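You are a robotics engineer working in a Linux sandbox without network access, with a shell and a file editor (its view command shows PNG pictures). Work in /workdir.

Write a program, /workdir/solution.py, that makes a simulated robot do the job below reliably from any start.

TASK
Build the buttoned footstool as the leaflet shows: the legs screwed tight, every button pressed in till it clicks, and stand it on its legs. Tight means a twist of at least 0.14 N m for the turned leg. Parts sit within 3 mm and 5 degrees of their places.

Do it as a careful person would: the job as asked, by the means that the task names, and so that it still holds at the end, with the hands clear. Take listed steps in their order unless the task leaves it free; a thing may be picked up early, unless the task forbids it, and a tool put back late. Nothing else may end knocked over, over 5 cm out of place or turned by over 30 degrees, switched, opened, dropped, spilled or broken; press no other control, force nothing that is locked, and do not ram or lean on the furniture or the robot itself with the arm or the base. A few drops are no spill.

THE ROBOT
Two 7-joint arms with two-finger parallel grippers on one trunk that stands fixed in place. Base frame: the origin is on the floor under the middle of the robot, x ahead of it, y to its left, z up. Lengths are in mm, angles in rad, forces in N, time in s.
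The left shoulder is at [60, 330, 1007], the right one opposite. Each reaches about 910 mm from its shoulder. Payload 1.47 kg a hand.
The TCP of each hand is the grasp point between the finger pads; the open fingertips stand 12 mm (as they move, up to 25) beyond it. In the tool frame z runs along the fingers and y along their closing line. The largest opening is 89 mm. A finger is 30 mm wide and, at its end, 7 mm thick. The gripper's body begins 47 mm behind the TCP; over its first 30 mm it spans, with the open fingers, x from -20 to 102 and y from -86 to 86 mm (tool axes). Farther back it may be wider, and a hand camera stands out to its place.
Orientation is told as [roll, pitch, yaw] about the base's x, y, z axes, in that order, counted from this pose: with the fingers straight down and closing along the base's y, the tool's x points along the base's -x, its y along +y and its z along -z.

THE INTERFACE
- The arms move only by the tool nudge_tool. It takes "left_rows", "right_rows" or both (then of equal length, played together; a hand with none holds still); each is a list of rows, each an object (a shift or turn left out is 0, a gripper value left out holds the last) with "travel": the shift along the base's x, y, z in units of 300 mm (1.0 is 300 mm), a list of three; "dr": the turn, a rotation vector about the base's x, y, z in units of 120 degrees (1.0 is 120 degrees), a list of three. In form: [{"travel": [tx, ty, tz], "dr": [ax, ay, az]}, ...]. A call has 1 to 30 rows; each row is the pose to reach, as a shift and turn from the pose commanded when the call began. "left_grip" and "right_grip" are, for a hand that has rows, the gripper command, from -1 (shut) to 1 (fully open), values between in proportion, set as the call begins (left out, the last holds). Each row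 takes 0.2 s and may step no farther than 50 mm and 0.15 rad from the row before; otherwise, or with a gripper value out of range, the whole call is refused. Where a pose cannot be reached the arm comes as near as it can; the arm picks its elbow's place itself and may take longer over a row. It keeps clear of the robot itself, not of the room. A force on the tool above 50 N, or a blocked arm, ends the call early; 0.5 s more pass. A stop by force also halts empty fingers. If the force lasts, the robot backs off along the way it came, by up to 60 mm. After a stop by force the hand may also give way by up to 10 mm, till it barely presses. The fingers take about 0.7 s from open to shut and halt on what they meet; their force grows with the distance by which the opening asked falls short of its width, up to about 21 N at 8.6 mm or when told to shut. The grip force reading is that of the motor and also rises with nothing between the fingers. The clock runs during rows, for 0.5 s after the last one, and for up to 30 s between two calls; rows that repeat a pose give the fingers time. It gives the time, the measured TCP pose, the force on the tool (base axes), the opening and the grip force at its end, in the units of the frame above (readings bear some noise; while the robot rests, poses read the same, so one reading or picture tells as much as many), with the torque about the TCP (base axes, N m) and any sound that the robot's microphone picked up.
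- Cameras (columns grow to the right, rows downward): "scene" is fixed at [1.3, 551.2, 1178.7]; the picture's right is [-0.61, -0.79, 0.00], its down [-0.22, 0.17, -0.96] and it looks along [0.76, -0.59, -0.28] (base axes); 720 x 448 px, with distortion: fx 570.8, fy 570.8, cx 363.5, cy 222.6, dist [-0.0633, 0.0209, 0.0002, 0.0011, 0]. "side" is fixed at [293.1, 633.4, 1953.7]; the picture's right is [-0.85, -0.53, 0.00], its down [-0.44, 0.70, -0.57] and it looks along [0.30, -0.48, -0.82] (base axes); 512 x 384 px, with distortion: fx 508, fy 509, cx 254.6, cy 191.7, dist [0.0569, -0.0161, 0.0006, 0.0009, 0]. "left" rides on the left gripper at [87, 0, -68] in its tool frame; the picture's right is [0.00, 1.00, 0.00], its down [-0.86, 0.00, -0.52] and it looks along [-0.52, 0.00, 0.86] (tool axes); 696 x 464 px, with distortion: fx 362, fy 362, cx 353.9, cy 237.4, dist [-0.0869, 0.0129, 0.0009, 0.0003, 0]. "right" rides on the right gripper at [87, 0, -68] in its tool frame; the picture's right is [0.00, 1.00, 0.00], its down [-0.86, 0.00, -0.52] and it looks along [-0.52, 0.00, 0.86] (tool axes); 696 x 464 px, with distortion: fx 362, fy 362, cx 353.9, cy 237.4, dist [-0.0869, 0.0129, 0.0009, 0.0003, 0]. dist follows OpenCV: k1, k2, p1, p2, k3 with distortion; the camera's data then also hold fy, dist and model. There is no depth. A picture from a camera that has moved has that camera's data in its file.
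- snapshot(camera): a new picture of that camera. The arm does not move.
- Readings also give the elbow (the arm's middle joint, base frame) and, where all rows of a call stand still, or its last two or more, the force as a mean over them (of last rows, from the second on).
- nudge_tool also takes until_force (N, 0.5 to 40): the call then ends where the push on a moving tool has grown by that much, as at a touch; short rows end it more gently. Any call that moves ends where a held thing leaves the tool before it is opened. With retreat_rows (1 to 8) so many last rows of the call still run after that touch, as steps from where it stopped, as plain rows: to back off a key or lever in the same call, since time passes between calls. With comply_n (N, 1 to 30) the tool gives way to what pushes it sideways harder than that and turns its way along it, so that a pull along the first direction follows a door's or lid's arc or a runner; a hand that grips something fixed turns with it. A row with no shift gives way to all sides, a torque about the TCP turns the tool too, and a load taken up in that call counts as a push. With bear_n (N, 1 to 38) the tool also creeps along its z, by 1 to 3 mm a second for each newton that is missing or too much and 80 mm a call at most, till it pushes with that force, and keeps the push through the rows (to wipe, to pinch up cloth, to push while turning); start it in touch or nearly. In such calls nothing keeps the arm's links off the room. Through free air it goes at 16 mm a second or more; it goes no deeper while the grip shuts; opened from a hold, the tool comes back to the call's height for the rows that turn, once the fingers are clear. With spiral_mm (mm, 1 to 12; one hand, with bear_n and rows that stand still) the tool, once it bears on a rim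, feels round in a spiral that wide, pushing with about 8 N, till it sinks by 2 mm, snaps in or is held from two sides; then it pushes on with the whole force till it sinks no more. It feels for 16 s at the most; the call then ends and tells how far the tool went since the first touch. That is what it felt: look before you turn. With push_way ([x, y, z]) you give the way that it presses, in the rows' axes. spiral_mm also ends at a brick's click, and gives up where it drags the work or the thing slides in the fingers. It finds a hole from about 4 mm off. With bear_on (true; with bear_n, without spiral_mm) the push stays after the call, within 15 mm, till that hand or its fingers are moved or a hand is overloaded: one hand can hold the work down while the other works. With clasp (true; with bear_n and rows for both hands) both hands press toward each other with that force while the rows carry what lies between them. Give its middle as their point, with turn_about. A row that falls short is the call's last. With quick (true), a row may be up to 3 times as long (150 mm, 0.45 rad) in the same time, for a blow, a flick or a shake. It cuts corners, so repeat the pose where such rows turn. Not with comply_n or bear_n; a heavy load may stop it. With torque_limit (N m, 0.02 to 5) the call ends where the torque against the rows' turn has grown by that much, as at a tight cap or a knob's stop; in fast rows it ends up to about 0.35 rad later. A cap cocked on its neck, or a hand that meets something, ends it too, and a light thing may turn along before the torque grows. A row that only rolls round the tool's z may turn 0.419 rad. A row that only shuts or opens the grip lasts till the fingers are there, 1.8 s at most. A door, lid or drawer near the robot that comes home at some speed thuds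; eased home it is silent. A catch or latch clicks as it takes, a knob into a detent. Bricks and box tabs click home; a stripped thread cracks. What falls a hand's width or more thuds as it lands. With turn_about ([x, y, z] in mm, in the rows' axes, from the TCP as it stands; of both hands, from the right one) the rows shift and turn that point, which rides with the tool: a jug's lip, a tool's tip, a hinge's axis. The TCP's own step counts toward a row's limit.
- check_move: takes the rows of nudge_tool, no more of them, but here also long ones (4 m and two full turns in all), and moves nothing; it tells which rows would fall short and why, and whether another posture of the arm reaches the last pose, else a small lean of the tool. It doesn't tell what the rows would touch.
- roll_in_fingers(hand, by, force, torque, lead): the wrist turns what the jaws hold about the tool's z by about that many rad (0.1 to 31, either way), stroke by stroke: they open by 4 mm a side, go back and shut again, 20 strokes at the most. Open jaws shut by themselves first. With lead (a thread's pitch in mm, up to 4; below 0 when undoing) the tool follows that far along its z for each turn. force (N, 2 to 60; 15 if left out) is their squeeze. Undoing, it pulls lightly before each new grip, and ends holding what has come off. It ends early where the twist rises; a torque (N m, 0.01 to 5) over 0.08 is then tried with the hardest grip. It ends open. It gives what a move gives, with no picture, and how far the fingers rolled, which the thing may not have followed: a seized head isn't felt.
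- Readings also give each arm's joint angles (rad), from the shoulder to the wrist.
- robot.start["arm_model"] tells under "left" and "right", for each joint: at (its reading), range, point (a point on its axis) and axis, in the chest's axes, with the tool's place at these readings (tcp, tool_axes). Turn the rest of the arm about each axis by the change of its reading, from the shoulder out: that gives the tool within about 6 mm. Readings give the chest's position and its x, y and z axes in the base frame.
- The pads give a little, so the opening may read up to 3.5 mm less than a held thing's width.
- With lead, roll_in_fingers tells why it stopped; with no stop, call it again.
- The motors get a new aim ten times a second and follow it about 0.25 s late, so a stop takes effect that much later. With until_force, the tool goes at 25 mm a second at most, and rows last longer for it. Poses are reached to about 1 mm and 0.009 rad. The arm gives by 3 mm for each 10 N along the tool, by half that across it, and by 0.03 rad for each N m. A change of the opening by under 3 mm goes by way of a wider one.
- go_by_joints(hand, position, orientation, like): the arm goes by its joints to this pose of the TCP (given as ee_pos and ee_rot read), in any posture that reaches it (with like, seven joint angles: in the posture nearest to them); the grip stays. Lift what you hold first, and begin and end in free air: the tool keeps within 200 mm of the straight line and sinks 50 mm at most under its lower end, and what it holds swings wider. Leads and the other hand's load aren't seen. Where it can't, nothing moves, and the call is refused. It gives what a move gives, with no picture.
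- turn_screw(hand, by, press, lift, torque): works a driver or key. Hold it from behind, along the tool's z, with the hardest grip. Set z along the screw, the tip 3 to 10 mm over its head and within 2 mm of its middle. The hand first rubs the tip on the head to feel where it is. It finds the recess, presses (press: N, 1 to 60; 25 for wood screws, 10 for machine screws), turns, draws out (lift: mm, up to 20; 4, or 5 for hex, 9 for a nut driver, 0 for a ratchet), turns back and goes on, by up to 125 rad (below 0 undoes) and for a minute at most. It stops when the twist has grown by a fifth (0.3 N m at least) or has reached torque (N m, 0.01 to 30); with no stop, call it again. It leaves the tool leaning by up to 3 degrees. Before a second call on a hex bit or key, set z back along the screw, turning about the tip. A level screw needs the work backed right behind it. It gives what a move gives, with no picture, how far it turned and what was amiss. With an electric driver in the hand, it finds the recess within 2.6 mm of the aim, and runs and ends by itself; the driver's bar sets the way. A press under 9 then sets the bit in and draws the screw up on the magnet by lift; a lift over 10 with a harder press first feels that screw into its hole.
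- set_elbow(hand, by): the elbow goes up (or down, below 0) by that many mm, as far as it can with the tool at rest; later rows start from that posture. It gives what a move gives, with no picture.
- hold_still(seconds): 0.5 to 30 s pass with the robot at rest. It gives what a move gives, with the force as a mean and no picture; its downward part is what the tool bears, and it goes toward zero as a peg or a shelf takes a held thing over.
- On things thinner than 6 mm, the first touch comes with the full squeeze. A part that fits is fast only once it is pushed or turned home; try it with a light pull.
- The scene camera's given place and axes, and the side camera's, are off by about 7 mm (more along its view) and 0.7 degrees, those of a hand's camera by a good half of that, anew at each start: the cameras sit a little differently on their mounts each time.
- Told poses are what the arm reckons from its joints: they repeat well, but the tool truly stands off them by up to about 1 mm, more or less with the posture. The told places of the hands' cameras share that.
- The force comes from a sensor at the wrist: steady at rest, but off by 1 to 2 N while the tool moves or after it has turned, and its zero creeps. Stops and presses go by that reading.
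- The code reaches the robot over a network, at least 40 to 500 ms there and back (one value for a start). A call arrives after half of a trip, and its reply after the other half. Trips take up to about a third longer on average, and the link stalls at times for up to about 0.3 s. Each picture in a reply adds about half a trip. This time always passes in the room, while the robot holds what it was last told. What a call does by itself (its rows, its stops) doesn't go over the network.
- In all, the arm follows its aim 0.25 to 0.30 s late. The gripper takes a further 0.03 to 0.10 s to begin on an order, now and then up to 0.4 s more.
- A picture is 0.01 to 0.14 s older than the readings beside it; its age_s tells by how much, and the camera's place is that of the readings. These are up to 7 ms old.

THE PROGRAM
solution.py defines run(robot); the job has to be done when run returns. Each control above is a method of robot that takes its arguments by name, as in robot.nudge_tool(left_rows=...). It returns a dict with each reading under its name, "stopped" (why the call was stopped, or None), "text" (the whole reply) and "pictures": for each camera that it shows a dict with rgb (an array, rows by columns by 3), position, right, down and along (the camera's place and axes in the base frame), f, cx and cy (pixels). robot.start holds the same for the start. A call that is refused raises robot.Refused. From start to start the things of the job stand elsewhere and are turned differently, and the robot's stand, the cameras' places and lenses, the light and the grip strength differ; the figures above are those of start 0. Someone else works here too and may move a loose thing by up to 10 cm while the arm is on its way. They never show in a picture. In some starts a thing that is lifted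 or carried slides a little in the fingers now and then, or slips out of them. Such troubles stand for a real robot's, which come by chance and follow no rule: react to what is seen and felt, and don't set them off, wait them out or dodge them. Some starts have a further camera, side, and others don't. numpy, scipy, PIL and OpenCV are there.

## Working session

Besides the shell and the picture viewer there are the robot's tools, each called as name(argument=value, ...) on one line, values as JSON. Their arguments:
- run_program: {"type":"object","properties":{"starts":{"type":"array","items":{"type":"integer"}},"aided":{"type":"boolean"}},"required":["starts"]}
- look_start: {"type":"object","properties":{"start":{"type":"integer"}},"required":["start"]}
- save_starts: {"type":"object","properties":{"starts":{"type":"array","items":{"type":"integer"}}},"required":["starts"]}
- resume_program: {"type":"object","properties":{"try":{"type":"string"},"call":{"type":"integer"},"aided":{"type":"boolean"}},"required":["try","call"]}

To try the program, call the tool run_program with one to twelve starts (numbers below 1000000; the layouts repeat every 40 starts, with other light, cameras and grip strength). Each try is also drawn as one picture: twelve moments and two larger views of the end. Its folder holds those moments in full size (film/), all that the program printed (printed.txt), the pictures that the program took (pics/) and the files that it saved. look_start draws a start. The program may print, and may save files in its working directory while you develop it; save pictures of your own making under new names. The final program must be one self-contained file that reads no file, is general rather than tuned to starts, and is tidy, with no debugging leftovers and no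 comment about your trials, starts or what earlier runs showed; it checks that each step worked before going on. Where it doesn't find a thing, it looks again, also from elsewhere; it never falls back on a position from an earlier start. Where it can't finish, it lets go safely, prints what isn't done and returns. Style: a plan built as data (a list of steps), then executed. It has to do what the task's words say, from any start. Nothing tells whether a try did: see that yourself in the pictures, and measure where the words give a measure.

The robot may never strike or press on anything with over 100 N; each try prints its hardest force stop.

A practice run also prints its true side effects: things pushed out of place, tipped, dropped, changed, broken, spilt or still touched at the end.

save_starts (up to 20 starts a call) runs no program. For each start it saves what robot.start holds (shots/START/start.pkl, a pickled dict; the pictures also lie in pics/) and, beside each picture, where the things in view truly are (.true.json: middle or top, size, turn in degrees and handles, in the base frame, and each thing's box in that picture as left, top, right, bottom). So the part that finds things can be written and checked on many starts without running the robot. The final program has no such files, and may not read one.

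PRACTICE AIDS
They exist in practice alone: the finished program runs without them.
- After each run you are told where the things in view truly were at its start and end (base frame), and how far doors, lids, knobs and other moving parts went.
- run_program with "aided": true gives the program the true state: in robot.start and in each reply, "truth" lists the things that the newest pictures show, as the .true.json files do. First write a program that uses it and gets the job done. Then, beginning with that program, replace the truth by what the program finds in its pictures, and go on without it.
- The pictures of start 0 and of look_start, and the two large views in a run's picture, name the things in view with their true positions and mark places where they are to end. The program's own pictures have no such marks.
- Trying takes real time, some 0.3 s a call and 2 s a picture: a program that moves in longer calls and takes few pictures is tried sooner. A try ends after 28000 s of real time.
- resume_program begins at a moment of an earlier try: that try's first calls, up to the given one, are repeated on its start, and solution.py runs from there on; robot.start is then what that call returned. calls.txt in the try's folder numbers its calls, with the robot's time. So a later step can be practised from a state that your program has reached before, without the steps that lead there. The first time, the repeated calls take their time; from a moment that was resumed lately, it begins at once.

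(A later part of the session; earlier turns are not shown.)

```bash
cd /workdir && cat src/e_job.py | sed -n 1,420p
```

```text
# ---------------------------------------------------------------- the job

TIGHT = 0.25  # N m
PITCH = 1.25
HOOK = 52  # the slope of the finger that goes under the pad
STEEP = 56  # the pad's slope at which that finger can slide deeper
REST = {LEFT: (470, 380, 1060), RIGHT: (470, -270, 1060)}
OTHER = {LEFT: RIGHT, RIGHT: LEFT}

# Places and attitudes (lean, way, spin) from which the left hand sees all parts; the right hand mirrors them.
TOUR = [((600, 90, 970), (0, 0, 20)), ((660, 0, 960), (12, -30, 120)), ((650, 30, 960), (25, -15, 195)),
        ((680, 210, 990), (25, 0, 180)), ((700, 160, 960), (15, -20, 290))]


def search_pattern(spacing):
    """Level offsets: a spot itself, twice, then a ring about it."""
    return [0 * X] * 2 + [turn(Z, angle) @ X * spacing for angle in range(0, 360, 60)]


def between(stages, count):
    """So many rows of numbers from each stage to the next."""
    return [row for pair in zip(stages, stages[1:]) for row in np.linspace(*pair, count + 1)[1:]]


def sloped(toe, way, slope):
    """The pose of the pad when it slopes down toward its toe."""
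    axes = turn(Z, way) @ turn(Y, slope)
    return Pose(toe - axes @ TOE, axes)


def under(heel, way, slope, width, overlap):
    """The tool's pose when its sloping lower finger reaches some way under the pad's heel."""
    axes = tool_axes(90 - slope, way, 270)
    return Pose(heel - axes @ [0, -width / 2, tip_length(width) - overlap], axes)


class Job:
    """What is known of the parts, and the steps that put them together. Each step can be begun anew."""

    def __init__(self, robot):
        self.rig = Rig(robot)
        self.board = None  # the kit's board: its origin under the middle button, y along their row
        self.bounds = None  # the near, right and left bounds of the free room on the board
        self.fixtures = []  # the table, the board and its racks, as blocks
        self.frame = None
        self.pad = None
        self.pad_place = None
        self.rack = []  # the legs' places in their rack
        self.legs = []
        self.stray = None  # the pose of a leg that has fallen
        self.balked = []  # tool poses on the way to which the fingers met something
        self.buttons = []
        self.taken = None  # the right hand's pose where it took the leg or button that it holds
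        self.held = None  # the pose of that part in the hand
        self.hinge = None  # the tool's axis about which it leans from that part
        self.surveys = 0
        self.quarters = 0
        self.filled = []
        self.strokes = 0
        self.padded = False
        self.fastened = []

    # ---- looking

    def park(self, hand):
        rest = Pose(REST[hand], tool_axes(0, 0, SIDE[hand] * 150))
        if np.linalg.norm(self.rig.aim[hand].at - rest.at) > 5:
            self.rig.travel(hand, rest)

    def tour(self, rise):
        """Pictures of the whole work place, by one hand after the other."""
        views = []
        for hand in (RIGHT, LEFT):
            side = SIDE[hand]
            self.park(OTHER[hand])
            for (x, y, z), (lean, way, spin) in TOUR:
                self.rig.travel(hand, Pose([x, side * y, z + rise], tool_axes(lean, side * way, side * spin)))
                views.append(self.rig.look(hand))
        self.park(LEFT)
        return views

    def viewpoints(self, hand, point):
        """Pictures of a place, each from somewhere else."""
        way = self.rig.bearing(hand, point)
        for lean, swing, distance in ((30, 0, 175), (35, 20, 230), (30, -20, 200)):
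            axes = tool_axes(lean, way + SIDE[hand] * swing)
            stand = Pose(point - axes @ [-35, 0, distance], axes)
            if self.rig.reaches(hand, stand):
                self.rig.travel(hand, stand)
                yield self.rig.look(hand)

    def see_frame(self, views):
        frame = find_frame(views, self.frame, self.board.at[2])
        if frame is None:
            raise Trouble("the frame was not found")
        self.frame = frame

    def see_pad(self, views):
        """Finds the pad and, if it is over the stool, the stool too."""
        for view in views:
            pad = find_pad([view], self.pad, self.board.at[2])
            if pad is not None:
                self.pad = pad
                if self.pad_is_up():
                    self.frame = find_stool(view, self.frame, pad)
                return
        raise Trouble("the pad was not found")

    def pad_is_up(self):
        return self.pad.at[2] > self.board.at[2] + LEG_LENGTH + THICKNESS

    def rail_toward(self, way):
        """The middle of the upturned frame's rail that faces most nearly a given way."""
        middles = self.frame.world(np.r_[np.eye(3)[:2], -np.eye(3)[:2]] * [HALF_LENGTH - RAIL / 2, HALF_WIDTH - RAIL / 2, 0])
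        return max(middles, key=lambda middle: unit(middle - self.frame.at) @ way)

    def feel_height(self, point):
        rig = self.rig
        over = Pose(point + tip_length(SHUT) * Z, tool_axes(0, 0))
        rig.travel(LEFT, over + 120 * Z)
        rig.move(LEFT, over + 9 * Z, SHUT, rest=2)
        if not rig.shift(LEFT, -18 * Z, step=1, until_force=3):
            raise Trouble("the fingers did not meet the frame")
        height = rig.pose(LEFT).at[2] - tip_length(SHUT) + 0.8
        log('felt', height, point[2])
        rig.move(LEFT, over + 120 * Z, OPEN)
        return height

    def survey(self):
        """Finds the parts, the free room between them, and how the hand cameras sit."""
        rig = self.rig
        self.surveys += 1
        views = self.tour(30 * (self.surveys - 1))
        self.frame = calibrate(views)[0]
        frame, rig.mounts, rig.tints = calibrate(views, self.feel_height(self.rail_toward(-X)))
        self.frame = same_way(frame, Pose(Z, turn(Z, -90)))
        for view in views:
            view.remount(rig.mounts[view.hand])
            view.tint = rig.tints[view.hand]
        floor = frame + -THICKNESS * Z
        self.legs, self.buttons = find_legs(views, floor), find_buttons(views, floor)
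        self.pad = find_pad(views[::-1], Pose(Z), floor.at[2])
        if len(self.legs) < len(SOCKETS) or len(self.buttons) < len(HOLES) or self.pad is None:
            raise Trouble("not all parts were found")
        self.rack, self.pad_place = list(self.legs), same_way(self.pad, Pose(Z))
        row = sorted(self.buttons, key=lambda button: button[1])
        self.board = Pose(at_height(np.mean(row, axis=0), floor.at[2]), turn(Z, heading(row[-1] - row[0]) - 90))
        self.bounds = (24, self.board.local(self.legs)[:, 1].max() + 33, self.board.local(self.pad.at)[1] - 89)
        self.fixtures = [(self.board + -9 * Z, 999, 999), (self.board @ Pose(142 * X), 170, 355),
                         (self.board + 30 * Z, 15, 195), (Pose(np.mean(self.legs, axis=0), self.board.axes), 68, 63),
                         *[(self.pad @ Pose([x, 0, -PAD_THICKNESS]), 8, 60) for x in (70, -70)]]

    def room(self):
        tops = [(leg + LEG_LENGTH * Z, 17) for leg in [*self.legs, *self.frame.world(SOCKETS[self.filled])]]
        tops += [(button, 11) for button in self.buttons]
        return Room(self.fixtures + frame_blocks(self.frame) + [(Pose(top), radius, radius) for top, radius in tops]
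                    + [(self.pad, PAD_LENGTH / 2, PAD_WIDTH / 2)] * (len(self.filled) < len(SOCKETS)))

    def settled(self, pose, corners, lift):
        """The nearest pose that keeps the corners in the free room, the lowest of them just above the board."""
        near, right, left = self.bounds
        points = self.board.local(pose.world(corners))
        low, high = points.min(0), points.max(0)
        return pose + self.board.axes @ [max(near - low[0], 0), max(right - low[1], 0) + min(left - high[1], 0),
                                         lift - low[2]]

    # ---- after trouble

    def let_go(self, keep=False):
        """Sets down what the hands hold and draws them clear; a leg or button may be kept for another go."""
        rig = self.rig
        rig.aim = {hand: rig.pose(hand) for hand in SIDE}
        if not rig.holds(RIGHT):
            self.taken = None
        if self.taken is not None:
            rig.shift(RIGHT, max(REST[RIGHT][2] - 20 - rig.aim[RIGHT].at[2], 0) * (Z - 0.1 * X), step=15)
            if keep:
                return
            rig.travel(RIGHT, self.taken + 180 * Z)
            self.taken = None
        holding = [hand for hand in SIDE if rig.holds(hand)]
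        if holding:
            rig.move_both({hand: rig.aim[hand] + -180 * Z for hand in holding}, step=6, until_force=3)
        for hand in SIDE:
            if rig.aim[hand].at[2] < REST[hand][2] - 20:
                rig.grip(hand, max(rig.width(hand) + 14, 38))
                rig.move(hand, rig.aim[hand].back(45), step=15)
                rig.shift(hand, max(REST[hand][2] - 40 - rig.aim[hand].at[2], 0) * (Z - 0.2 * X))

    def take_stock(self):
        """Looks at everything anew, and slides the upturned frame back if it is out of its place."""
        if self.board is None:
            return
        views = self.tour(95)
        floor = self.board.at[2]
        self.pad = find_pad(views, self.pad, floor) or self.pad
        if self.padded:
            self.level_pad()
        elif not self.pad_is_up():
            frame = find_frame(views, self.frame, floor)
            if frame is None and len(self.filled) == len(SOCKETS):
                frame = find_frame_on_side(views, self.frame, floor)
            self.frame = frame or self.frame
        self.buttons += [top for top in find_buttons(views, self.board) if abs(self.board.local(top)[0]) < 10
                         and all(flat_distance(top, known) > HEAD_WIDTH for known in self.buttons)]
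        self.legs = [leg for leg in find_legs(views, self.board) if flat_distance(self.rack, leg).min() < 4]
        if self.taken is None and len(self.legs) + len(self.filled) < len(SOCKETS):
            self.stray = find_stray_leg(views, self.board, self.room())
        log('stock', self.frame.at, self.frame.axes[:, 2], self.pad.at, len(self.legs), len(self.buttons))
        if self.frame.axes[2, 2] > 0.7 and self.stray is None:
            self.turn_frame(self.quarters)

    # ---- a leg that has fallen

    def aloft(self, hand, tool):
        """A pose above another, clear of all parts and with the wrist a little nearer to the shoulder."""
        lifted = Pose(at_height(tool.back(55).at, max(self.board.at[2] + 205, tool.at[2] + 140)), tool.axes)
        return lifted.swung(lifted.at, turn(Z, self.rig.bearing(hand, tool.at)) @ Y, -10)

    def reach_in(self, hands, tools, width, touch=None):
        """Brings a hand to the roomiest and steepest of some poses, the earlier the better. Tells which hand, if any."""
        rig = self.rig
        tools = [tool for tool in tools if tool.axes[2, 2] < -0.6 and abs(tool.back(WRIST).at[1]) < 380
                 and all(np.linalg.norm(tool.back(55).at - other.back(55).at) > 12 for other in self.balked)]
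        plays = self.room().play(tools, width)
        merits = [min(play, 3) - 3 * tool.axes[2, 2] - 3 * abs(tool.axes[2, 1]) - 2 * rank / len(tools)
                  for rank, (tool, play) in enumerate(zip(tools, plays))]
        for tool in (tools[rank] for rank in np.argsort(merits)[::-1] if plays[rank] > 0.5):
            for hand in hands:
                if rig.reaches(hand, tool.back(55), self.aloft(hand, tool)) and rig.clears_wall(hand, tool + 5 * X):
                    log('reach in', hand, tool.at, tool.axes[:, 2], width, self.room().play([tool], width))
                    self.park(OTHER[hand])
                    rig.travel(hand, self.aloft(hand, tool), TUCK[hand])
                    rig.move(hand, tool.back(55), None if rig.holds(hand) else width, step=20)
                    if rig.move(hand, tool.back(-6 if touch else 0), step=3, until_force=touch or 8) and not touch:
                        self.balked.append(tool)
                        raise Trouble("the fingers met something on their way")
                    return hand
        return None

    def draw_out(self, hand):
        tool = self.rig.aim[hand]
        self.rig.move(hand, tool + 25 * Z if self.rig.holds(hand) else tool.back(55), step=8)
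        self.rig.move(hand, self.aloft(hand, tool), step=25)

    def lay_on_deck(self, hand, held):
        """Puts the held leg down inside the frame, so that the right hand can get at its foot."""
        room = self.room()
        spots = sorted(self.frame.world([[x, y, 16 - DECK_DEPTH] for x in range(-60, 61, 15) for y in range(-45, 46, 15)]),
                       key=lambda spot: flat_distance(spot, self.rig.arms[RIGHT].shoulder))
        legs = [top_side(Pose(spot, turn(Z, way) @ turn(Y, -93.5)) @ Pose(-BELLY * Z))
                for way in (60, 45, 75, -15, 0, 95, -45) for spot in spots]
        legs = [leg for leg in legs if room.clearance(leg.world([[0, y, z] for y in (12, -12) for z in (-STUD, FOOT)])).min() > 12]
        handy = [leg for leg, play in zip(legs, room.play([leg @ leg_grip(FOOT, 48, 0, 0, 5) for leg in legs], 36)) if play > 6]
        for choice in (handy, legs):
            tools = [leg @ Pose(0 * Z, turn(Z, roll)) @ held.inverse() for leg in choice for roll in range(0, 360, 12)]
            if self.reach_in([hand], tools, self.rig.width(hand) + 4, touch=2):
                self.rig.grip(hand, self.rig.width(hand) + 9)
                return
        raise Trouble("no place was found to lay the leg down")

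    def drag_leg(self, leg):
        """Two fingertips press on the fallen leg and draw it to where there is more room. Tells whether they could."""
        room = self.room()
        spine = leg.world(np.linspace(-5 * Z, FOOT * Z, 12))
        ways = [sign * unit(at_height(axis, 0)) for axis in leg.axes.T[1:] for sign in (1, -1)]
        for shift in (distance * way for distance in range(25, 200, 10) for way in ways):
            if (room.clearance(np.linspace(spine, spine + shift, 20)).min() > 9
                    and room.play(grips_round(leg + shift, BELLY, [90], [8]), 50).max() > 3):
                hand = self.reach_in([RIGHT, LEFT], grips_round(leg, BELLY, [90, 75, 105], [-14]), 12, touch=3)
                if hand:
                    log('drag', shift)
                    self.rig.shift(hand, shift, step=4, until_force=8)
                    self.rig.shift(hand, 150 * Z - 30 * X, step=20)
                    return True
        return False

    def recover_leg(self):
        """Takes the fallen leg by its foot. Where it lies too awkwardly, it is moved first or left for later."""
        rig = self.rig
        for _ in range(5):
            leg, self.stray = self.stray, None
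            if leg is None:
                return
            if self.reach_in([RIGHT], grips_round(leg, FOOT, [24, 48], [14, 11]), 35):
                self.take(leg, KNOB)
                self.draw_out(RIGHT)
                return
            leans = [80, 95, 60, 112]
            hand = (self.reach_in([RIGHT, LEFT], grips_round(leg, BELLY, leans, [10, 7]), 40)
                    or self.reach_in([RIGHT, LEFT], grips_round(leg, FOOT, leans, [8]), 32))
            if hand:
                rig.grip(hand, SHUT)
                if not rig.holds(hand):
                    raise Trouble("the fingers missed the fallen leg")
                held = rig.pose(hand).inverse() @ leg
                self.draw_out(hand)
                self.lay_on_deck(hand, held)
                self.draw_out(hand)
            elif not self.drag_leg(leg):
                return
            self.take_stock()

    # ---- legs

    def pick_leg(self, lean):
        """Draws the next leg from the rack."""
        rig = self.rig
        self.legs.sort(key=lambda leg: self.board.local(leg) @ [0.3, 1, 0])
        base = self.legs[-1]
        axes = tool_axes(lean, rig.bearing(RIGHT, base))
        rig.travel(RIGHT, Pose(base + 165 * Z, axes).back(6), TUCK[RIGHT])
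        rig.move(RIGHT, Pose(base + 120 * Z, axes).back(6), 50, rest=1)
        leg, share = LEG.fit([rig.look(RIGHT)], Pose(base), np.diag([3, 3, 0.3]))
        if share < 0.5:
            raise Trouble("the leg is not where it was")
        rig.move(RIGHT, Pose(leg.at + 75 * Z, axes).back(6), step=20)
        self.take(leg, KNOB)
        self.legs.pop()
        rig.follow({RIGHT: [rig.aim[RIGHT] + rise * Z for rise in (6, 12, 18, 30, 45, 63)]})

    def take(self, part, width):
        rig = self.rig
        rig.grip(RIGHT, SHUT)
        if abs(rig.width(RIGHT) - width) > 4:
            raise Trouble("the fingers missed the part")
        self.taken = rig.pose(RIGHT)
        self.held = self.taken.inverse() @ part
        self.hinge = np.sign(self.held.axes[0, 2]) * Y

    def upright(self, way):
        """The tool's axes when the held part is upright and the fingers lean a given way."""
        axes = self.held.axes.T
        return turn(Z, way - heading(np.cross(Z, axes @ self.hinge))) @ axes

    def see_held_leg(self, index):
        """Looks at the held leg and its socket with both hands."""
        rig = self.rig
        own, side, tool = rig.look(RIGHT), rig.look(LEFT), rig.pose(RIGHT)
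        side.hide_fingers(tool, rig.width(RIGHT))
        frame = find_frame([own, side], self.frame, self.board.at[2])
        self.frame = frame or self.frame
        socket = self.frame.world(SOCKETS[index])
        pixel = side.disc(socket, self.frame.axes, 7.5, 5)
        if pixel is not None:
            log('side off', socket - side.on_plane(pixel[None], socket)[0])
            side.origin += socket - side.on_plane(pixel[None], socket)[0]
        elif frame is None:
            raise Trouble("the socket was not found")
        self.held = tool.inverse() @ find_held_leg(side, own, tool @ self.held, tool)

    def set_leg(self, hand):
        """Stands a leg in the free socket nearest to a hand."""
        rig = self.rig
        index = min(set(range(len(SOCKETS))) - set(self.filled),
                    key=lambda free: flat_distance(self.frame.world(SOCKETS[free]), rig.arms[hand].shoulder))
        socket = self.frame.world(SOCKETS[index])
        way = rig.bearing(RIGHT, socket)

        def stud_at(offset):
            axes = self.upright(way)
            return Pose(self.frame.world(SOCKETS[index]) + offset - axes @ self.held.world(-STUD * Z), axes)

        if self.taken is None and self.stray is None and not self.legs:
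            self.take_stock()
        self.recover_leg()
        if self.taken is not None:
            way -= 40
            rig.travel(RIGHT, stud_at(110 * Z), TUCK[RIGHT])
        elif not self.legs:
            raise Trouble("no further leg could be taken up")
        watches = [Pose(socket + 55 * Z, tool_axes(32, way - side, 0)) @ Pose([35, 0, -225]) for side in (85, 70, 55, 40)]
        rig.travel(LEFT, next((watch for watch in watches if rig.reaches(LEFT, watch)), watches[-1]))
        if self.taken is None:
            self.pick_leg(np.interp(flat_distance(socket, rig.arms[RIGHT].shoulder), [660, 730], [15, 24]))
        for offset in search_pattern(1.4):
            rig.move(RIGHT, stud_at(30 * Z), step=25, rest=1)
            self.see_held_leg(index)
            if flat_distance(socket, self.frame.world(SOCKETS[index])) > 15:
                raise Trouble("the frame is not where it was")
            if np.linalg.norm(stud_at(30 * Z).at - rig.aim[RIGHT].at) > 5:
                rig.move(RIGHT, stud_at(30 * Z), step=10, rest=1)
                self.see_held_leg(index)
            rig.move(RIGHT, stud_at(offset + 5 * Z), step=15)
            rig.shift(RIGHT, -14 * Z, step=2, until_force=2.5)
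            depth = -self.frame.local((rig.pose(RIGHT) @ self.held).world(-STUD * Z))[2]
            log('peck', offset, (rig.pose(RIGHT) @ self.held).world(-STUD * Z) - self.frame.world(SOCKETS[index]))
            if depth > 6:
                break
        else:
            raise Trouble("the stud did not find its socket")
        rig.grip(RIGHT, 46)
        self.taken, self.strokes = None, 4
        rig.shift(RIGHT, 70 * Z, step=25)
        self.see_leg(hand, index)
        self.filled.append(index)

    def see_leg(self, hand, index):
        """The pose of the leg in a socket."""
        socket, gap = self.frame.world(SOCKETS[index]), self.strokes * PITCH
        self.park(OTHER[hand])
        self.rig.travel(hand, Pose(socket + 137 * Z, tool_axes(8, self.rig.bearing(hand, socket))), TUCK[hand])
        view = self.rig.look(hand)
        self.frame = find_frame([view], self.frame, self.board.at[2]) or self.frame
        leg, share = LEG.fit([view], self.frame @ Pose(SOCKETS[index] + gap * Z), np.diag([0.5, 0.5, 4]),
                             [0.006 * gap * X, 0.006 * gap * Y])
        log('leg', self.frame.local(leg.at), leg.axes[:, 2], share)
        if share < 0.5 or flat_distance(leg.at, socket) > 15:
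            raise Trouble("the leg does not stand where it should")
        return leg

    def screw_leg(self, hand):
        """Spins the last leg down with long, light strokes, then tightens it."""
        rig = self.rig
        socket = at_height(self.see_leg(hand, self.filled[-1]).at, self.frame.at[2])
        way = rig.bearing(hand, socket)
        middle = Pose(socket + 84 * Z, tool_axes(0, way))
        rig.move(hand, middle + 30 * Z, 42)
        rig.move(hand, middle, step=15)
        spare = np.degrees(rig.reply[hand + "_joint angles"][6])
```

```bash
cd /workdir && cat src/e_job.py | sed -n 420,812p; cat src/f_plan.py
```

```text
        spare = np.degrees(rig.reply[hand + "_joint angles"][6])
        stroke = [middle.swung(middle.at, Z, angle + spare) for angle in np.linspace(160, -160, 15)]
        wind_up = [middle.swung(middle.at, Z, angle) for angle in np.linspace(0, 160 + spare, 10)[1:]]
        while self.strokes:
            self.strokes -= 1
            rig.follow({hand: wind_up})
            rig.grip(hand, KNOB - 4, rest=1)
            rig.follow({hand: stroke[1:]})
            rig.grip(hand, 38, rest=0)
            wind_up = stroke[-2::-1]
            if not self.strokes:
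                rig.follow({hand: wind_up[:9]})
        reply = rig.call("roll_in_fingers", hand=hand, by=20, force=15, torque=TIGHT, lead=PITCH)
        rig.aim[hand] = rig.pose(hand)
        rig.grip(hand, 50, rest=0)
        rig.move(hand, Pose(socket + 135 * Z, turn(turn(Z, way) @ Y, -8) @ rig.aim[hand].axes), step=25)
        if "torque asked" not in (reply["stopped"] or ""):
            raise Trouble("the leg did not come tight")
        if self.see_leg(hand, self.filled[-1]).at[2] - socket[2] > 3:
            raise Trouble("the leg's collar does not sit on the frame")

    def turn_frame(self, quarters):
        """Slides the frame round by its left rail, to so many quarter turns from how it lay at first."""
        rig = self.rig
        self.quarters = quarters
        self.park(RIGHT)
        self.see_frame(self.viewpoints(LEFT, self.frame.at))
        for _ in range(3):
            rail = self.rail_toward(turn(Z, -20) @ Y)
            lean = np.interp(flat_distance(rail, rig.arms[LEFT].shoulder), [760, 850], [12, 35])
            pinch = self.frame.inverse() @ Pose(rail - (18 - lean / 4) * Z,
                                                tool_axes(lean, heading(rail - self.frame.at) - 90)).back(24)
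            corners = np.vstack([FRAME_CORNERS, pinch.world([[x, y, 0] for x in (20, -20) for y in (34, -34)])])
            goal = self.settled(Pose([self.board.at[0], 5, 0], turn(Z, 90 * quarters - 90) @ self.board.axes), corners, 0)
            angle = np.degrees(self.frame.turn_to(goal)[2])
            if abs(angle) < 4 and flat_distance(self.frame.at, goal.at) < (20 if quarters else 50):
                return
            rig.travel(LEFT, self.frame @ pinch + [-30, 0, 130])
            rig.move(LEFT, self.frame @ pinch + 35 * Z, 34)
            rig.move(LEFT, self.frame @ pinch, step=15)
            rig.grip(LEFT, SHUT)
            if abs(rig.width(LEFT) - RAIL) > 4:
                raise Trouble("the fingers missed the rail")
            first, self.frame = self.frame, self.frame.toward(goal, 0.5)
            path = [self.settled(first.swung(first.at, Z, share * angle) + share ** 3 * (goal.at - first.at), corners, 1.5)
                    for share in np.linspace(0, 1, 29)]
            rig.follow({LEFT: [pose @ pinch for pose in path + [goal]]})
            rig.grip(LEFT, 32)
            self.frame = goal
            rig.shift(LEFT, 30 * Z)
            rig.shift(LEFT, [-40, 15, 100])
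            self.see_frame(self.viewpoints(LEFT, self.frame.at))
        raise Trouble("the frame did not come to its place")

    # ---- turning the stool over

    def tumble(self, grips, angle, place):
        """Both hands roll the stool toward the robot, close above the board."""
        middle = self.frame.world([0, 0, -THICKNESS / 2])
        slide = self.board.world([*place, 0]) - middle
        path = [self.settled(self.frame.swung(middle, self.frame.axes[:, 0], -angle * share) + share * slide, STOOL_CORNERS, 4)
                for share in np.linspace(0, 1, 29)]
        path.append(self.settled(path[-1], STOOL_CORNERS, 0))
        self.rig.follow({hand: [pose @ grip for pose in path] for hand, grip in grips.items()})
        self.frame = path[-1]

    def tip_on_side(self):
        """Takes the two far legs and lays the stool on its long side."""
        rig = self.rig
        self.park(LEFT)
        grips = {hand: Pose(SOCKETS[0] * [side, -1, 0] + 76 * Z, tool_axes(50, -90 - side * 70, 0)).back(6)
                 for hand, side in SIDE.items()}
        for hand in (RIGHT, LEFT):
            rig.travel(hand, (self.frame @ grips[hand]).back(60) + 70 * Z, TUCK[hand])
        rig.move_both({hand: (self.frame @ grip).back(55) for hand, grip in grips.items()}, 55)
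        rig.move_both({hand: self.frame @ grip for hand, grip in grips.items()}, step=15)
        rig.grip(SIDE, SHUT)
        if any(abs(rig.width(hand) - KNOB) > 5 for hand in SIDE):
            raise Trouble("the fingers missed a leg")
        self.tumble(grips, 90, (self.bounds[0] + 110, self.board.local(self.frame.at)[1]))

    def stand_up(self):
        """One hand after the other changes over to a short rail; then they set the stool on its legs."""
        rig = self.rig
        grips = {hand: Pose([side * (HALF_LENGTH - 3), 0, -THICKNESS / 2], turn(X, 90) @ tool_axes(45, 90 + side * 90, 0))
                 for hand, side in SIDE.items()}
        for hand, grip in grips.items():
            if rig.holds(hand):
                rig.grip(hand, 55)
                rig.move(hand, rig.aim[hand].back(60), step=20)
                seen, share = STOOL.fit([rig.look(hand)], self.frame, np.diag([4, 4, 1]), 0.02 * np.eye(3), reach=8)
                log('side', seen.at, seen.at - self.frame.at, np.degrees(self.frame.turn_to(seen)), share)
                if share < 0.6 or flat_distance(seen.at, self.frame.at) > 9:
                    raise Trouble("the stool does not lie where it should")
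                rig.shift(hand, 90 * Z)
            rig.travel(hand, (self.frame @ grip).back(70) + [-50, 0, 90], TUCK[hand])
            rig.move(hand, (self.frame @ grip).back(60), 66)
            rig.move(hand, self.frame @ grip, step=15)
            rig.grip(hand, SHUT)
            if abs(rig.width(hand) - THICKNESS) > 5:
                raise Trouble("the fingers missed the rail")
        self.tumble(grips, np.degrees(np.arccos(-self.frame.axes[2, 2])), (self.bounds[0] + 108, self.bounds[2] - 222))
        rig.grip(SIDE, 54)
        rig.move_both({hand: rig.aim[hand].back(46).dipped(16) + 3 * Z for hand in SIDE}, step=12)
        rig.move_both({hand: rig.aim[hand] + 120 * Z for hand in SIDE})

    def turn_over(self):
        if self.frame.axes[2, 2] > 0.7:
            self.tip_on_side()
        if self.frame.axes[2, 2] > -0.7:
            self.stand_up()
        self.park(LEFT)
        self.see_frame(self.viewpoints(RIGHT, self.seat().at))
        if self.frame.axes[2, 2] > 0:
            raise Trouble("the stool does not stand on its legs")

    # ---- the pad

    def seat(self):
        """Where the pad belongs in the upright stool, its toe to the right."""
        return same_way(self.frame @ Pose((RECESS - THICKNESS - PAD_THICKNESS) * Z, turn(X, 180)), Pose(Z, turn(Z, -90)))

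    def level_pad(self):
        """Notes that the pad lies flat in the recess. If it is off by more than its play, the stool has moved."""
        seat = self.seat()
        self.pad = same_way(Pose(at_height(self.pad.at, seat.at[2]), turn(Z, heading(self.pad.axes[:, 0]))), seat)
        if flat_distance(self.pad.world(HOLES), seat.world(HOLES)).max() > 3:
            self.frame = self.pad @ seat.inverse() @ self.frame
        self.padded = True

    def push_pad(self, goal, extra):
        """Shut fingers push on the pad's side, where it stands farthest out of a place, or highest."""
        rig = self.rig
        goal = same_way(goal, self.pad)
        half = np.array([PAD_LENGTH, PAD_WIDTH, 0]) / 2

        def excess(spot, out):
            low = spot - PAD_THICKNESS * Z
            return (goal.local(self.pad.world(low)) - low) @ out

        spots = [(half * (out + share * np.cross(Z, out)), out, abs(share)) for out in (X, Y, -X, -Y) for share in (0, 0.6, -0.6)]
        spot, out, _ = max(spots, key=lambda one: excess(*one[:2]) + 0.2 * self.pad.world(half * one[1])[2] - 2.5 * one[2])
        edge, inward = self.pad.world(spot), -unit(at_height(self.pad.axes @ out, 0))
        hand = min(SIDE, key=lambda side: flat_distance(edge, rig.arms[side].shoulder))
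        lean = np.interp(flat_distance(edge, rig.arms[hand].shoulder), [660, 830, 865], [6, 38, 50])
        tool = poke(edge - 11 * Z, tool_axes(lean, rig.bearing(hand, edge)))
        tips = tool.world([[x, y, tip_length(SHUT) - z] for x in range(-15, 16, 2) for y in (7, -7) for z in range(18)])
        tool += -((tips[tips[:, 2] < edge[2]] - edge) @ inward).max() * inward
        rise = 60 if self.pad_is_up() else 150
        log('push', hand, spot, excess(spot, out))
        self.park(OTHER[hand])
        rig.travel(hand, (tool + (rise * Z - 8 * inward)).back(rise / 4))
        rig.move(hand, tool + (25 * Z - 8 * inward), SHUT, step=25, rest=1)
        rig.move(hand, tool + -8 * inward, step=12)
        rig.move(hand, tool + (min(excess(spot, out), 40) + extra) * inward, step=1.5, until_force=6)
        rig.shift(hand, -6 * inward, step=3)
        rig.shift(hand, 25 * Z)
        rig.move(hand, (rig.aim[hand] + (rise - 25) * Z).back(rise / 4), 50)

    def free_heel(self):
        """The pose from which a finger can hook the pad's near end. A fallen pad is first pushed back toward its place."""
        place = self.pad_place @ Pose(-10 * X)
        for pushes in range(10):
            self.see_pad(self.viewpoints(LEFT, self.pad.at))
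            self.pad = same_way(self.pad, place)
            ahead = unit(at_height(self.pad.axes[:, 0], 0))
            start = under(self.pad.world(HEEL) - 10 * ahead, heading(ahead), HOOK, 80, 9)
            log('pad', self.pad.at, heading(ahead), self.pad.world(HEEL), self.pad.axes[:, 2])
            if (flat_distance(self.pad.world(HOLES), place.world(HOLES)).max() < 16 + pushes ** 2
                    and self.room().play([start + (4 * Z + on * ahead) for on in (0, 12)], 80).min() > 0):
                return start
            self.push_pad(place, 0)
        raise Trouble("no finger fits under the pad")

    def pick_pad(self, start):
        """Hooks a finger under the pad's near end, raises that end, takes a deeper hold and lifts."""
        rig = self.rig
        way = heading(self.pad.axes[:, 0])
        ahead = turn(Z, way) @ X
        rig.travel(LEFT, start + 90 * Z, -0.3)
        rig.move(LEFT, start + 6 * Z, 80, step=20, rest=1)
        rig.shift(LEFT, -9 * Z, step=1, until_force=2)
        log('board touch', rig.pose(LEFT).at - start.at)
        rig.move(LEFT, Pose(at_height(start.at, rig.pose(LEFT).at[2] + 0.8) + 12 * ahead, start.axes), step=2)
        toe = at_height(self.pad.world(TOE), self.board.at[2])
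        slopes = np.linspace(1 + np.degrees((self.pad.world(HEEL)[2] - toe[2]) / PAD_LENGTH), STEEP, 29)
        heels = [sloped(toe + (2 + slope / 12) * ahead, way, slope).world(HEEL) for slope in slopes]
        rig.follow({LEFT: [under(heel, way, max(slope, HOOK), 80, 9) for heel, slope in zip(heels, slopes)]})
        rig.move(LEFT, under(heels[-1], way, STEEP, 80, 35), step=3)
        for width in (68, 56, 44):
            rig.move(LEFT, under(heels[-1], way, STEEP, width, 35), width)
        rig.move(LEFT, under(heels[-1], way, STEEP, PAD_THICKNESS, 35), SHUT, rest=2)
        if abs(rig.width(LEFT) - PAD_THICKNESS) > 5:
            raise Trouble("the fingers do not hold the pad")
        rig.shift(LEFT, 22 * Z, step=8)
        return under(HEEL, 0, 0, PAD_THICKNESS, 34).inverse()

    def carry_pad(self, held):
        """Swings the pad nearly level over its own place, so that it never hangs steeply from a height; then over the stool."""
        rig = self.rig
        pad = rig.aim[LEFT] @ held
        heel, place, way = pad.world(HEEL), self.pad_place.world([-55, 32, 0]), min(heading(pad.axes[:, 0]), 0)
        for share, veer, slope, height in ((0.3, -10, 52, 30), (0.6, -18, 42, 60), (0.9, -19, 29, 112), (1, -22, 14, 176)):
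            pose = sloped((self.board.at[2] + height) * Z, veer + (1 - share) * way, slope)
            pose += at_height(heel + share * (place - heel) - pose.world(HEEL), 0)
            rig.travel(LEFT, pose @ held.inverse(), -0.3, stride=1)
        over = sloped(self.seat().world(TOE + [-10, 0, 60]), heading(self.seat().axes[:, 0]), 14)
        rig.move(LEFT, over @ held.inverse(), step=12)

    def see_held_pad(self, held):
        """The pad's pose in the left hand, as the right hand's camera sees it."""
        view, tool = self.rig.look(RIGHT), self.rig.pose(LEFT)
        pad = fit_marks(view, tool @ held, EYELETS, search=18, free=True) or find_pad([view], tool @ held, self.board.at[2])
        if pad is None or not self.rig.holds(LEFT):
            raise Trouble("the pad was not found in the hand")
        log('pad in hand', (tool @ held).local(pad.at), np.degrees((tool @ held).turn_to(pad)))
        self.pad, self.frame = pad, find_stool(view, self.frame, pad)
        return tool.inverse() @ pad

    def lay_pad(self):
        """Puts one corner of the toe into the recess, then the other, and lets the heel down from a finger."""
        rig = self.rig
        start, watch = self.free_heel(), tool_axes(25, 60)
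        rig.travel(RIGHT, Pose(self.seat().at - watch @ [-10, 0, 190], watch))
        self.see_frame([rig.look(RIGHT)])
        held = self.pick_pad(start)
        self.carry_pad(held)

        def tucked(aside, height, roll):
            pose = sloped(seat.world(TOE + [-9, aside, height]), way, 14)
            return pose.swung(pose.world(TOE - PAD_WIDTH / 2 * Y), pose.axes[:, 0], roll) @ held.inverse()

        for _ in range(3):
            held = self.see_held_pad(held)
            seat = self.seat()
            way = heading(seat.axes[:, 0])
            stages = [(5, 24, 7), (5, 4, 7), (-2.8, 4, 7), (-2.8, 4, 0), (-1, 3, 0)]
            rig.move(LEFT, tucked(*stages[0]), step=8)
            rig.follow({LEFT: [tucked(*row) for row in between(stages, 7)]})
            held = self.see_held_pad(held)
            log('toe', seat.local(self.pad.world(TOE)) - TOE, np.degrees(seat.turn_to(self.pad)))
            if all(seat.local(self.pad.world(TOE + side * PAD_WIDTH / 2 * Y))[2] - TOE[2] < RECESS - 5 for side in (1, -1)):
                break
            rig.move(LEFT, tucked(0, 35, 0), step=8)
        rig.move(LEFT, sloped(seat.world(TOE - 4 * X), way, 7.5) @ held.inverse(), step=3)
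        rig.shift(LEFT, 6.5 * seat.axes[:, 0], step=0.8, until_force=2)
        heel = (rig.pose(LEFT) @ held).world(HEEL)
        overlap = tip_length(PAD_THICKNESS) - held.world(HEEL)[2]
        log('overlap', overlap, seat.local(heel))
        for width in (46, 56, 66, 76):
            rig.move(LEFT, under(heel, way, 7.5, width, overlap), width)
        rig.follow({LEFT: [under(heel - drop * Z, way, slope, 76, reach) for slope, reach, drop in
                           between([(7.5, overlap, 0), (30, overlap, 0), (40, 0.7 * overlap, 0), (46, 0.25 * overlap, 2.5),
                                    (52, -8, 5)], 7)]})
        rig.move(LEFT, rig.aim[LEFT].back(40) + 30 * Z, step=15)

    def fit_pad(self):
        """Lays the pad in and sees that it lies flat; while it rests on the rim, a fingertip pushes it home."""
        if not self.pad_is_up():
            self.lay_pad()
        for attempt in range(10):
            self.park(LEFT)
            self.see_pad(self.viewpoints(RIGHT, self.seat().at))
            log('laid', self.seat().local(self.pad.at), np.degrees(self.seat().turn_to(self.pad)))
            if not self.pad_is_up():
                break
            if self.pad.at[2] < self.seat().at[2] + RECESS / 2 and self.pad.axes[2, 2] > np.cos(np.radians(1.3)):
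                self.level_pad()
                return
            self.push_pad(self.seat(), 1.5 + attempt / 3)
        raise Trouble("the pad does not lie flat in the frame")

    # ---- buttons

    def button_attitude(self, point):
        """The lean and way with which the right hand works at a point of the pad."""
        reach = flat_distance(point, self.rig.arms[RIGHT].shoulder)
        return np.interp(reach, [710, 800], [17, 29]), self.rig.bearing(RIGHT, point) - 18

    def pick_button(self, lean):
        """Draws the next button from the rack."""
        rig = self.rig
        if not self.buttons:
            raise Trouble("no further button was found")
        self.buttons.sort(key=lambda button: button[1])
        top = self.buttons[-1]
        crowding = max(28 - self.board.local(self.frame.world(FRAME_CORNERS))[:, 0].min(), 0)
        axes = tool_axes(min(lean + crowding / 2, 30), heading(self.board.axes[:, 0]), 0)
        rig.travel(RIGHT, Pose(top + [-15 - crowding, 0, 175], axes))
        rig.move(RIGHT, Pose(top + 25 * Z, axes).back(18), 38, rest=1)
        head, share = HEAD.fit([rig.look(RIGHT)], Pose(top), np.diag([3, 3, 0.2]))
        log('head', head.at - top, share)
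        if share < 0.5:
            raise Trouble("the button is not where it was")
        rig.move(RIGHT, Pose(head.at - 6.5 * Z, axes).back(18), step=10)
        self.take(head, HEAD_WIDTH)
        self.buttons.pop()
        rig.follow({RIGHT: [rig.aim[RIGHT] + [-crowding * (rise > 36), 0, rise]
                            for rise in (6, 14, 24, 36, 48, 70, 95, 120, 150, 175)]})

    def set_button(self, index):
        """Threads the next button into an eyelet, and on into the frame's hole below it."""
        rig = self.rig
        eyelet = self.pad.world(HOLES[index])
        lean, way = self.button_attitude(eyelet)
        self.park(LEFT)
        if self.taken is None:
            self.pick_button(lean)
        else:
            rig.travel(RIGHT, self.taken + 180 * Z)
        tip, axes = self.held.world(-BUTTON_LENGTH * Z), self.upright(way)
        rig.clicked = False
        for count, offset in enumerate(search_pattern(2)):
            rig.move(RIGHT, Pose(eyelet + (18 + count % 2 * 8) * Z - axes @ tip, axes), step=30, rest=1)
            view, tool = rig.look(RIGHT), rig.pose(RIGHT)
            pixel = view.disc(eyelet, self.pad.axes, 5.5, 8)
            if pixel is None:
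                if count:
                    raise Trouble("the eyelet is not where it was")
                continue
            log('tip', find_stem_tip(view, tool.world(tip)) - tool.world(tip))
            eyelet, tip = view.on_plane(pixel[None], eyelet)[0], tool.local(find_stem_tip(view, tool.world(tip)))
            log('eyelet', eyelet - self.seat().world(HOLES[index]))
            rig.move(RIGHT, Pose(eyelet + offset + 5 * Z - axes @ tip, axes), step=15)
            rig.shift(RIGHT, -16 * Z, step=2, until_force=4)
            depth = eyelet[2] - rig.pose(RIGHT).world(tip)[2]
            log('peck', offset, rig.pose(RIGHT).world(tip) - eyelet)
            if depth > 6:
                break
            tip = tip + min(depth, 0) * Z @ axes
        else:
            raise Trouble("the stem did not find its eyelet")
        waist = self.held.at + 0.4 * (tip - self.held.at)
        rig.move(RIGHT, Pose(self.seat().world(HOLES[index] - 3 * Z) - axes @ waist, axes), step=3, until_force=7)
        log('in', rig.pose(RIGHT).world(tip) - eyelet)
        rig.grip(RIGHT, 34, rest=1)
        self.taken = None
        rig.shift(RIGHT, 30 * Z)

    def head_offsets(self, view, indices):
        """For those of the buttons that show in a picture, how far each stands from its hole in the frame."""
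        offsets = {}
        for index in indices:
            top = self.seat().world(HOLES[index] + (HEAD_HEIGHT + 1) * Z)
            head, share = HEAD.fit([view], Pose(top), np.diag([2, 2, 1]))
            log('loose', head.at - top, share)
            if share > 0.6 and flat_distance(head.at, top) < 7:
                offsets[index] = at_height(head.at - top, 0)
        return offsets

    def centre_button(self, index, extra):
        """Shifts the pad within its play, so that a loose button comes over its hole."""
        for view in self.viewpoints(RIGHT, self.seat().at):
            loose, fast = self.head_offsets(view, [index]), self.head_offsets(view, self.fastened)
            if loose:
                self.pad = self.seat() + loose[index]
                self.frame += sum(fast.values()) / max(len(fast), 1)
                self.push_pad(self.seat(), extra)
                self.pad = self.seat()
                self.park(LEFT)
                return
        raise Trouble("the button is not where it was")

    def press_button(self, index):
        """Presses on a button's head till it clicks."""
        rig = self.rig
        for attempt in range(4):
            if attempt:
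                self.centre_button(index, 0.7 * (attempt - 1))
            top = self.seat().world(HOLES[index] + HEAD_HEIGHT * Z)
            touch = poke(top, tool_axes(*self.button_attitude(top), 0))
            if np.linalg.norm(rig.aim[RIGHT].turn_to(touch)) > 0.2:
                rig.travel(RIGHT, touch + 80 * Z)
            rig.move(RIGHT, touch + 10 * Z, SHUT, rest=1)
            rig.shift(RIGHT, -20 * Z, step=1.5, until_force=10)
            log('pressed', rig.pose(RIGHT).at - touch.at, int(rig.clicked))
            rig.move(RIGHT, touch + 50 * Z, 38)
            if rig.clicked:
                self.fastened.append(index)
                return
        raise Trouble("the button did not click")

    def inspect(self):
        """Sees that all the heads sit in their places, and takes the hands away."""
        unseen = set(self.fastened)
        for view in self.viewpoints(RIGHT, self.seat().at):
            unseen -= set(self.head_offsets(view, unseen))
            if not unseen:
                self.park(RIGHT)
                return
        raise Trouble("not all the buttons sit in their places")


# ---------------------------------------------------------------- the plan

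ATTEMPTS = 5
BUTTON_ORDER = {"middle left": 2, "middle": 0, "middle right": 1,
                "far left": 5, "far right": 3, "near left": 6, "near right": 4}

PLAN = [
    ("find the parts", Job.survey, ()),
    ("set the first leg in", Job.set_leg, (RIGHT,)),
    ("screw the first leg tight", Job.screw_leg, (RIGHT,)),
    ("slide the frame a quarter round", Job.turn_frame, (1,)),
    ("set the second leg in", Job.set_leg, (RIGHT,)),
    ("screw the second leg tight", Job.screw_leg, (RIGHT,)),
    ("slide the frame another quarter round", Job.turn_frame, (2,)),
    ("set the third leg in", Job.set_leg, (LEFT,)),
    ("screw the third leg tight", Job.screw_leg, (LEFT,)),
    ("set the fourth leg in", Job.set_leg, (RIGHT,)),
    ("screw the fourth leg tight", Job.screw_leg, (RIGHT,)),
    ("stand the stool on its legs", Job.turn_over, ()),
    ("lay the pad in", Job.fit_pad, ()),
    *[(f"{verb} the {place} button in", step, (index,)) for place, index in BUTTON_ORDER.items()
      for verb, step in (("set", Job.set_button), ("press", Job.press_button))],
    ("look the stool over", Job.inspect, ()),
]


def carry_out(job, name, step, arguments):
    """Does one step, after trouble with a fresh look at everything. Tells whether it worked."""
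    for attempt in range(ATTEMPTS):
        try:
            if attempt:
                job.let_go(keep=True)
                job.take_stock()
            step(job, *arguments)
            return True
        except Trouble as trouble:
            print(f"Trouble with '{name}': {trouble}")
    return False


def run(robot):
    job = Job(robot)
    steps = list(PLAN)
    while steps and carry_out(job, *steps[0]):
        steps.pop(0)
    if not steps:
        print("The footstool is built and stands on its legs.")
        return
    try:
        job.let_go()
    except Trouble as trouble:
        print(f"Trouble with letting go: {trouble}")
    print("Not done: " + "; ".join(name for name, *_ in steps))
```

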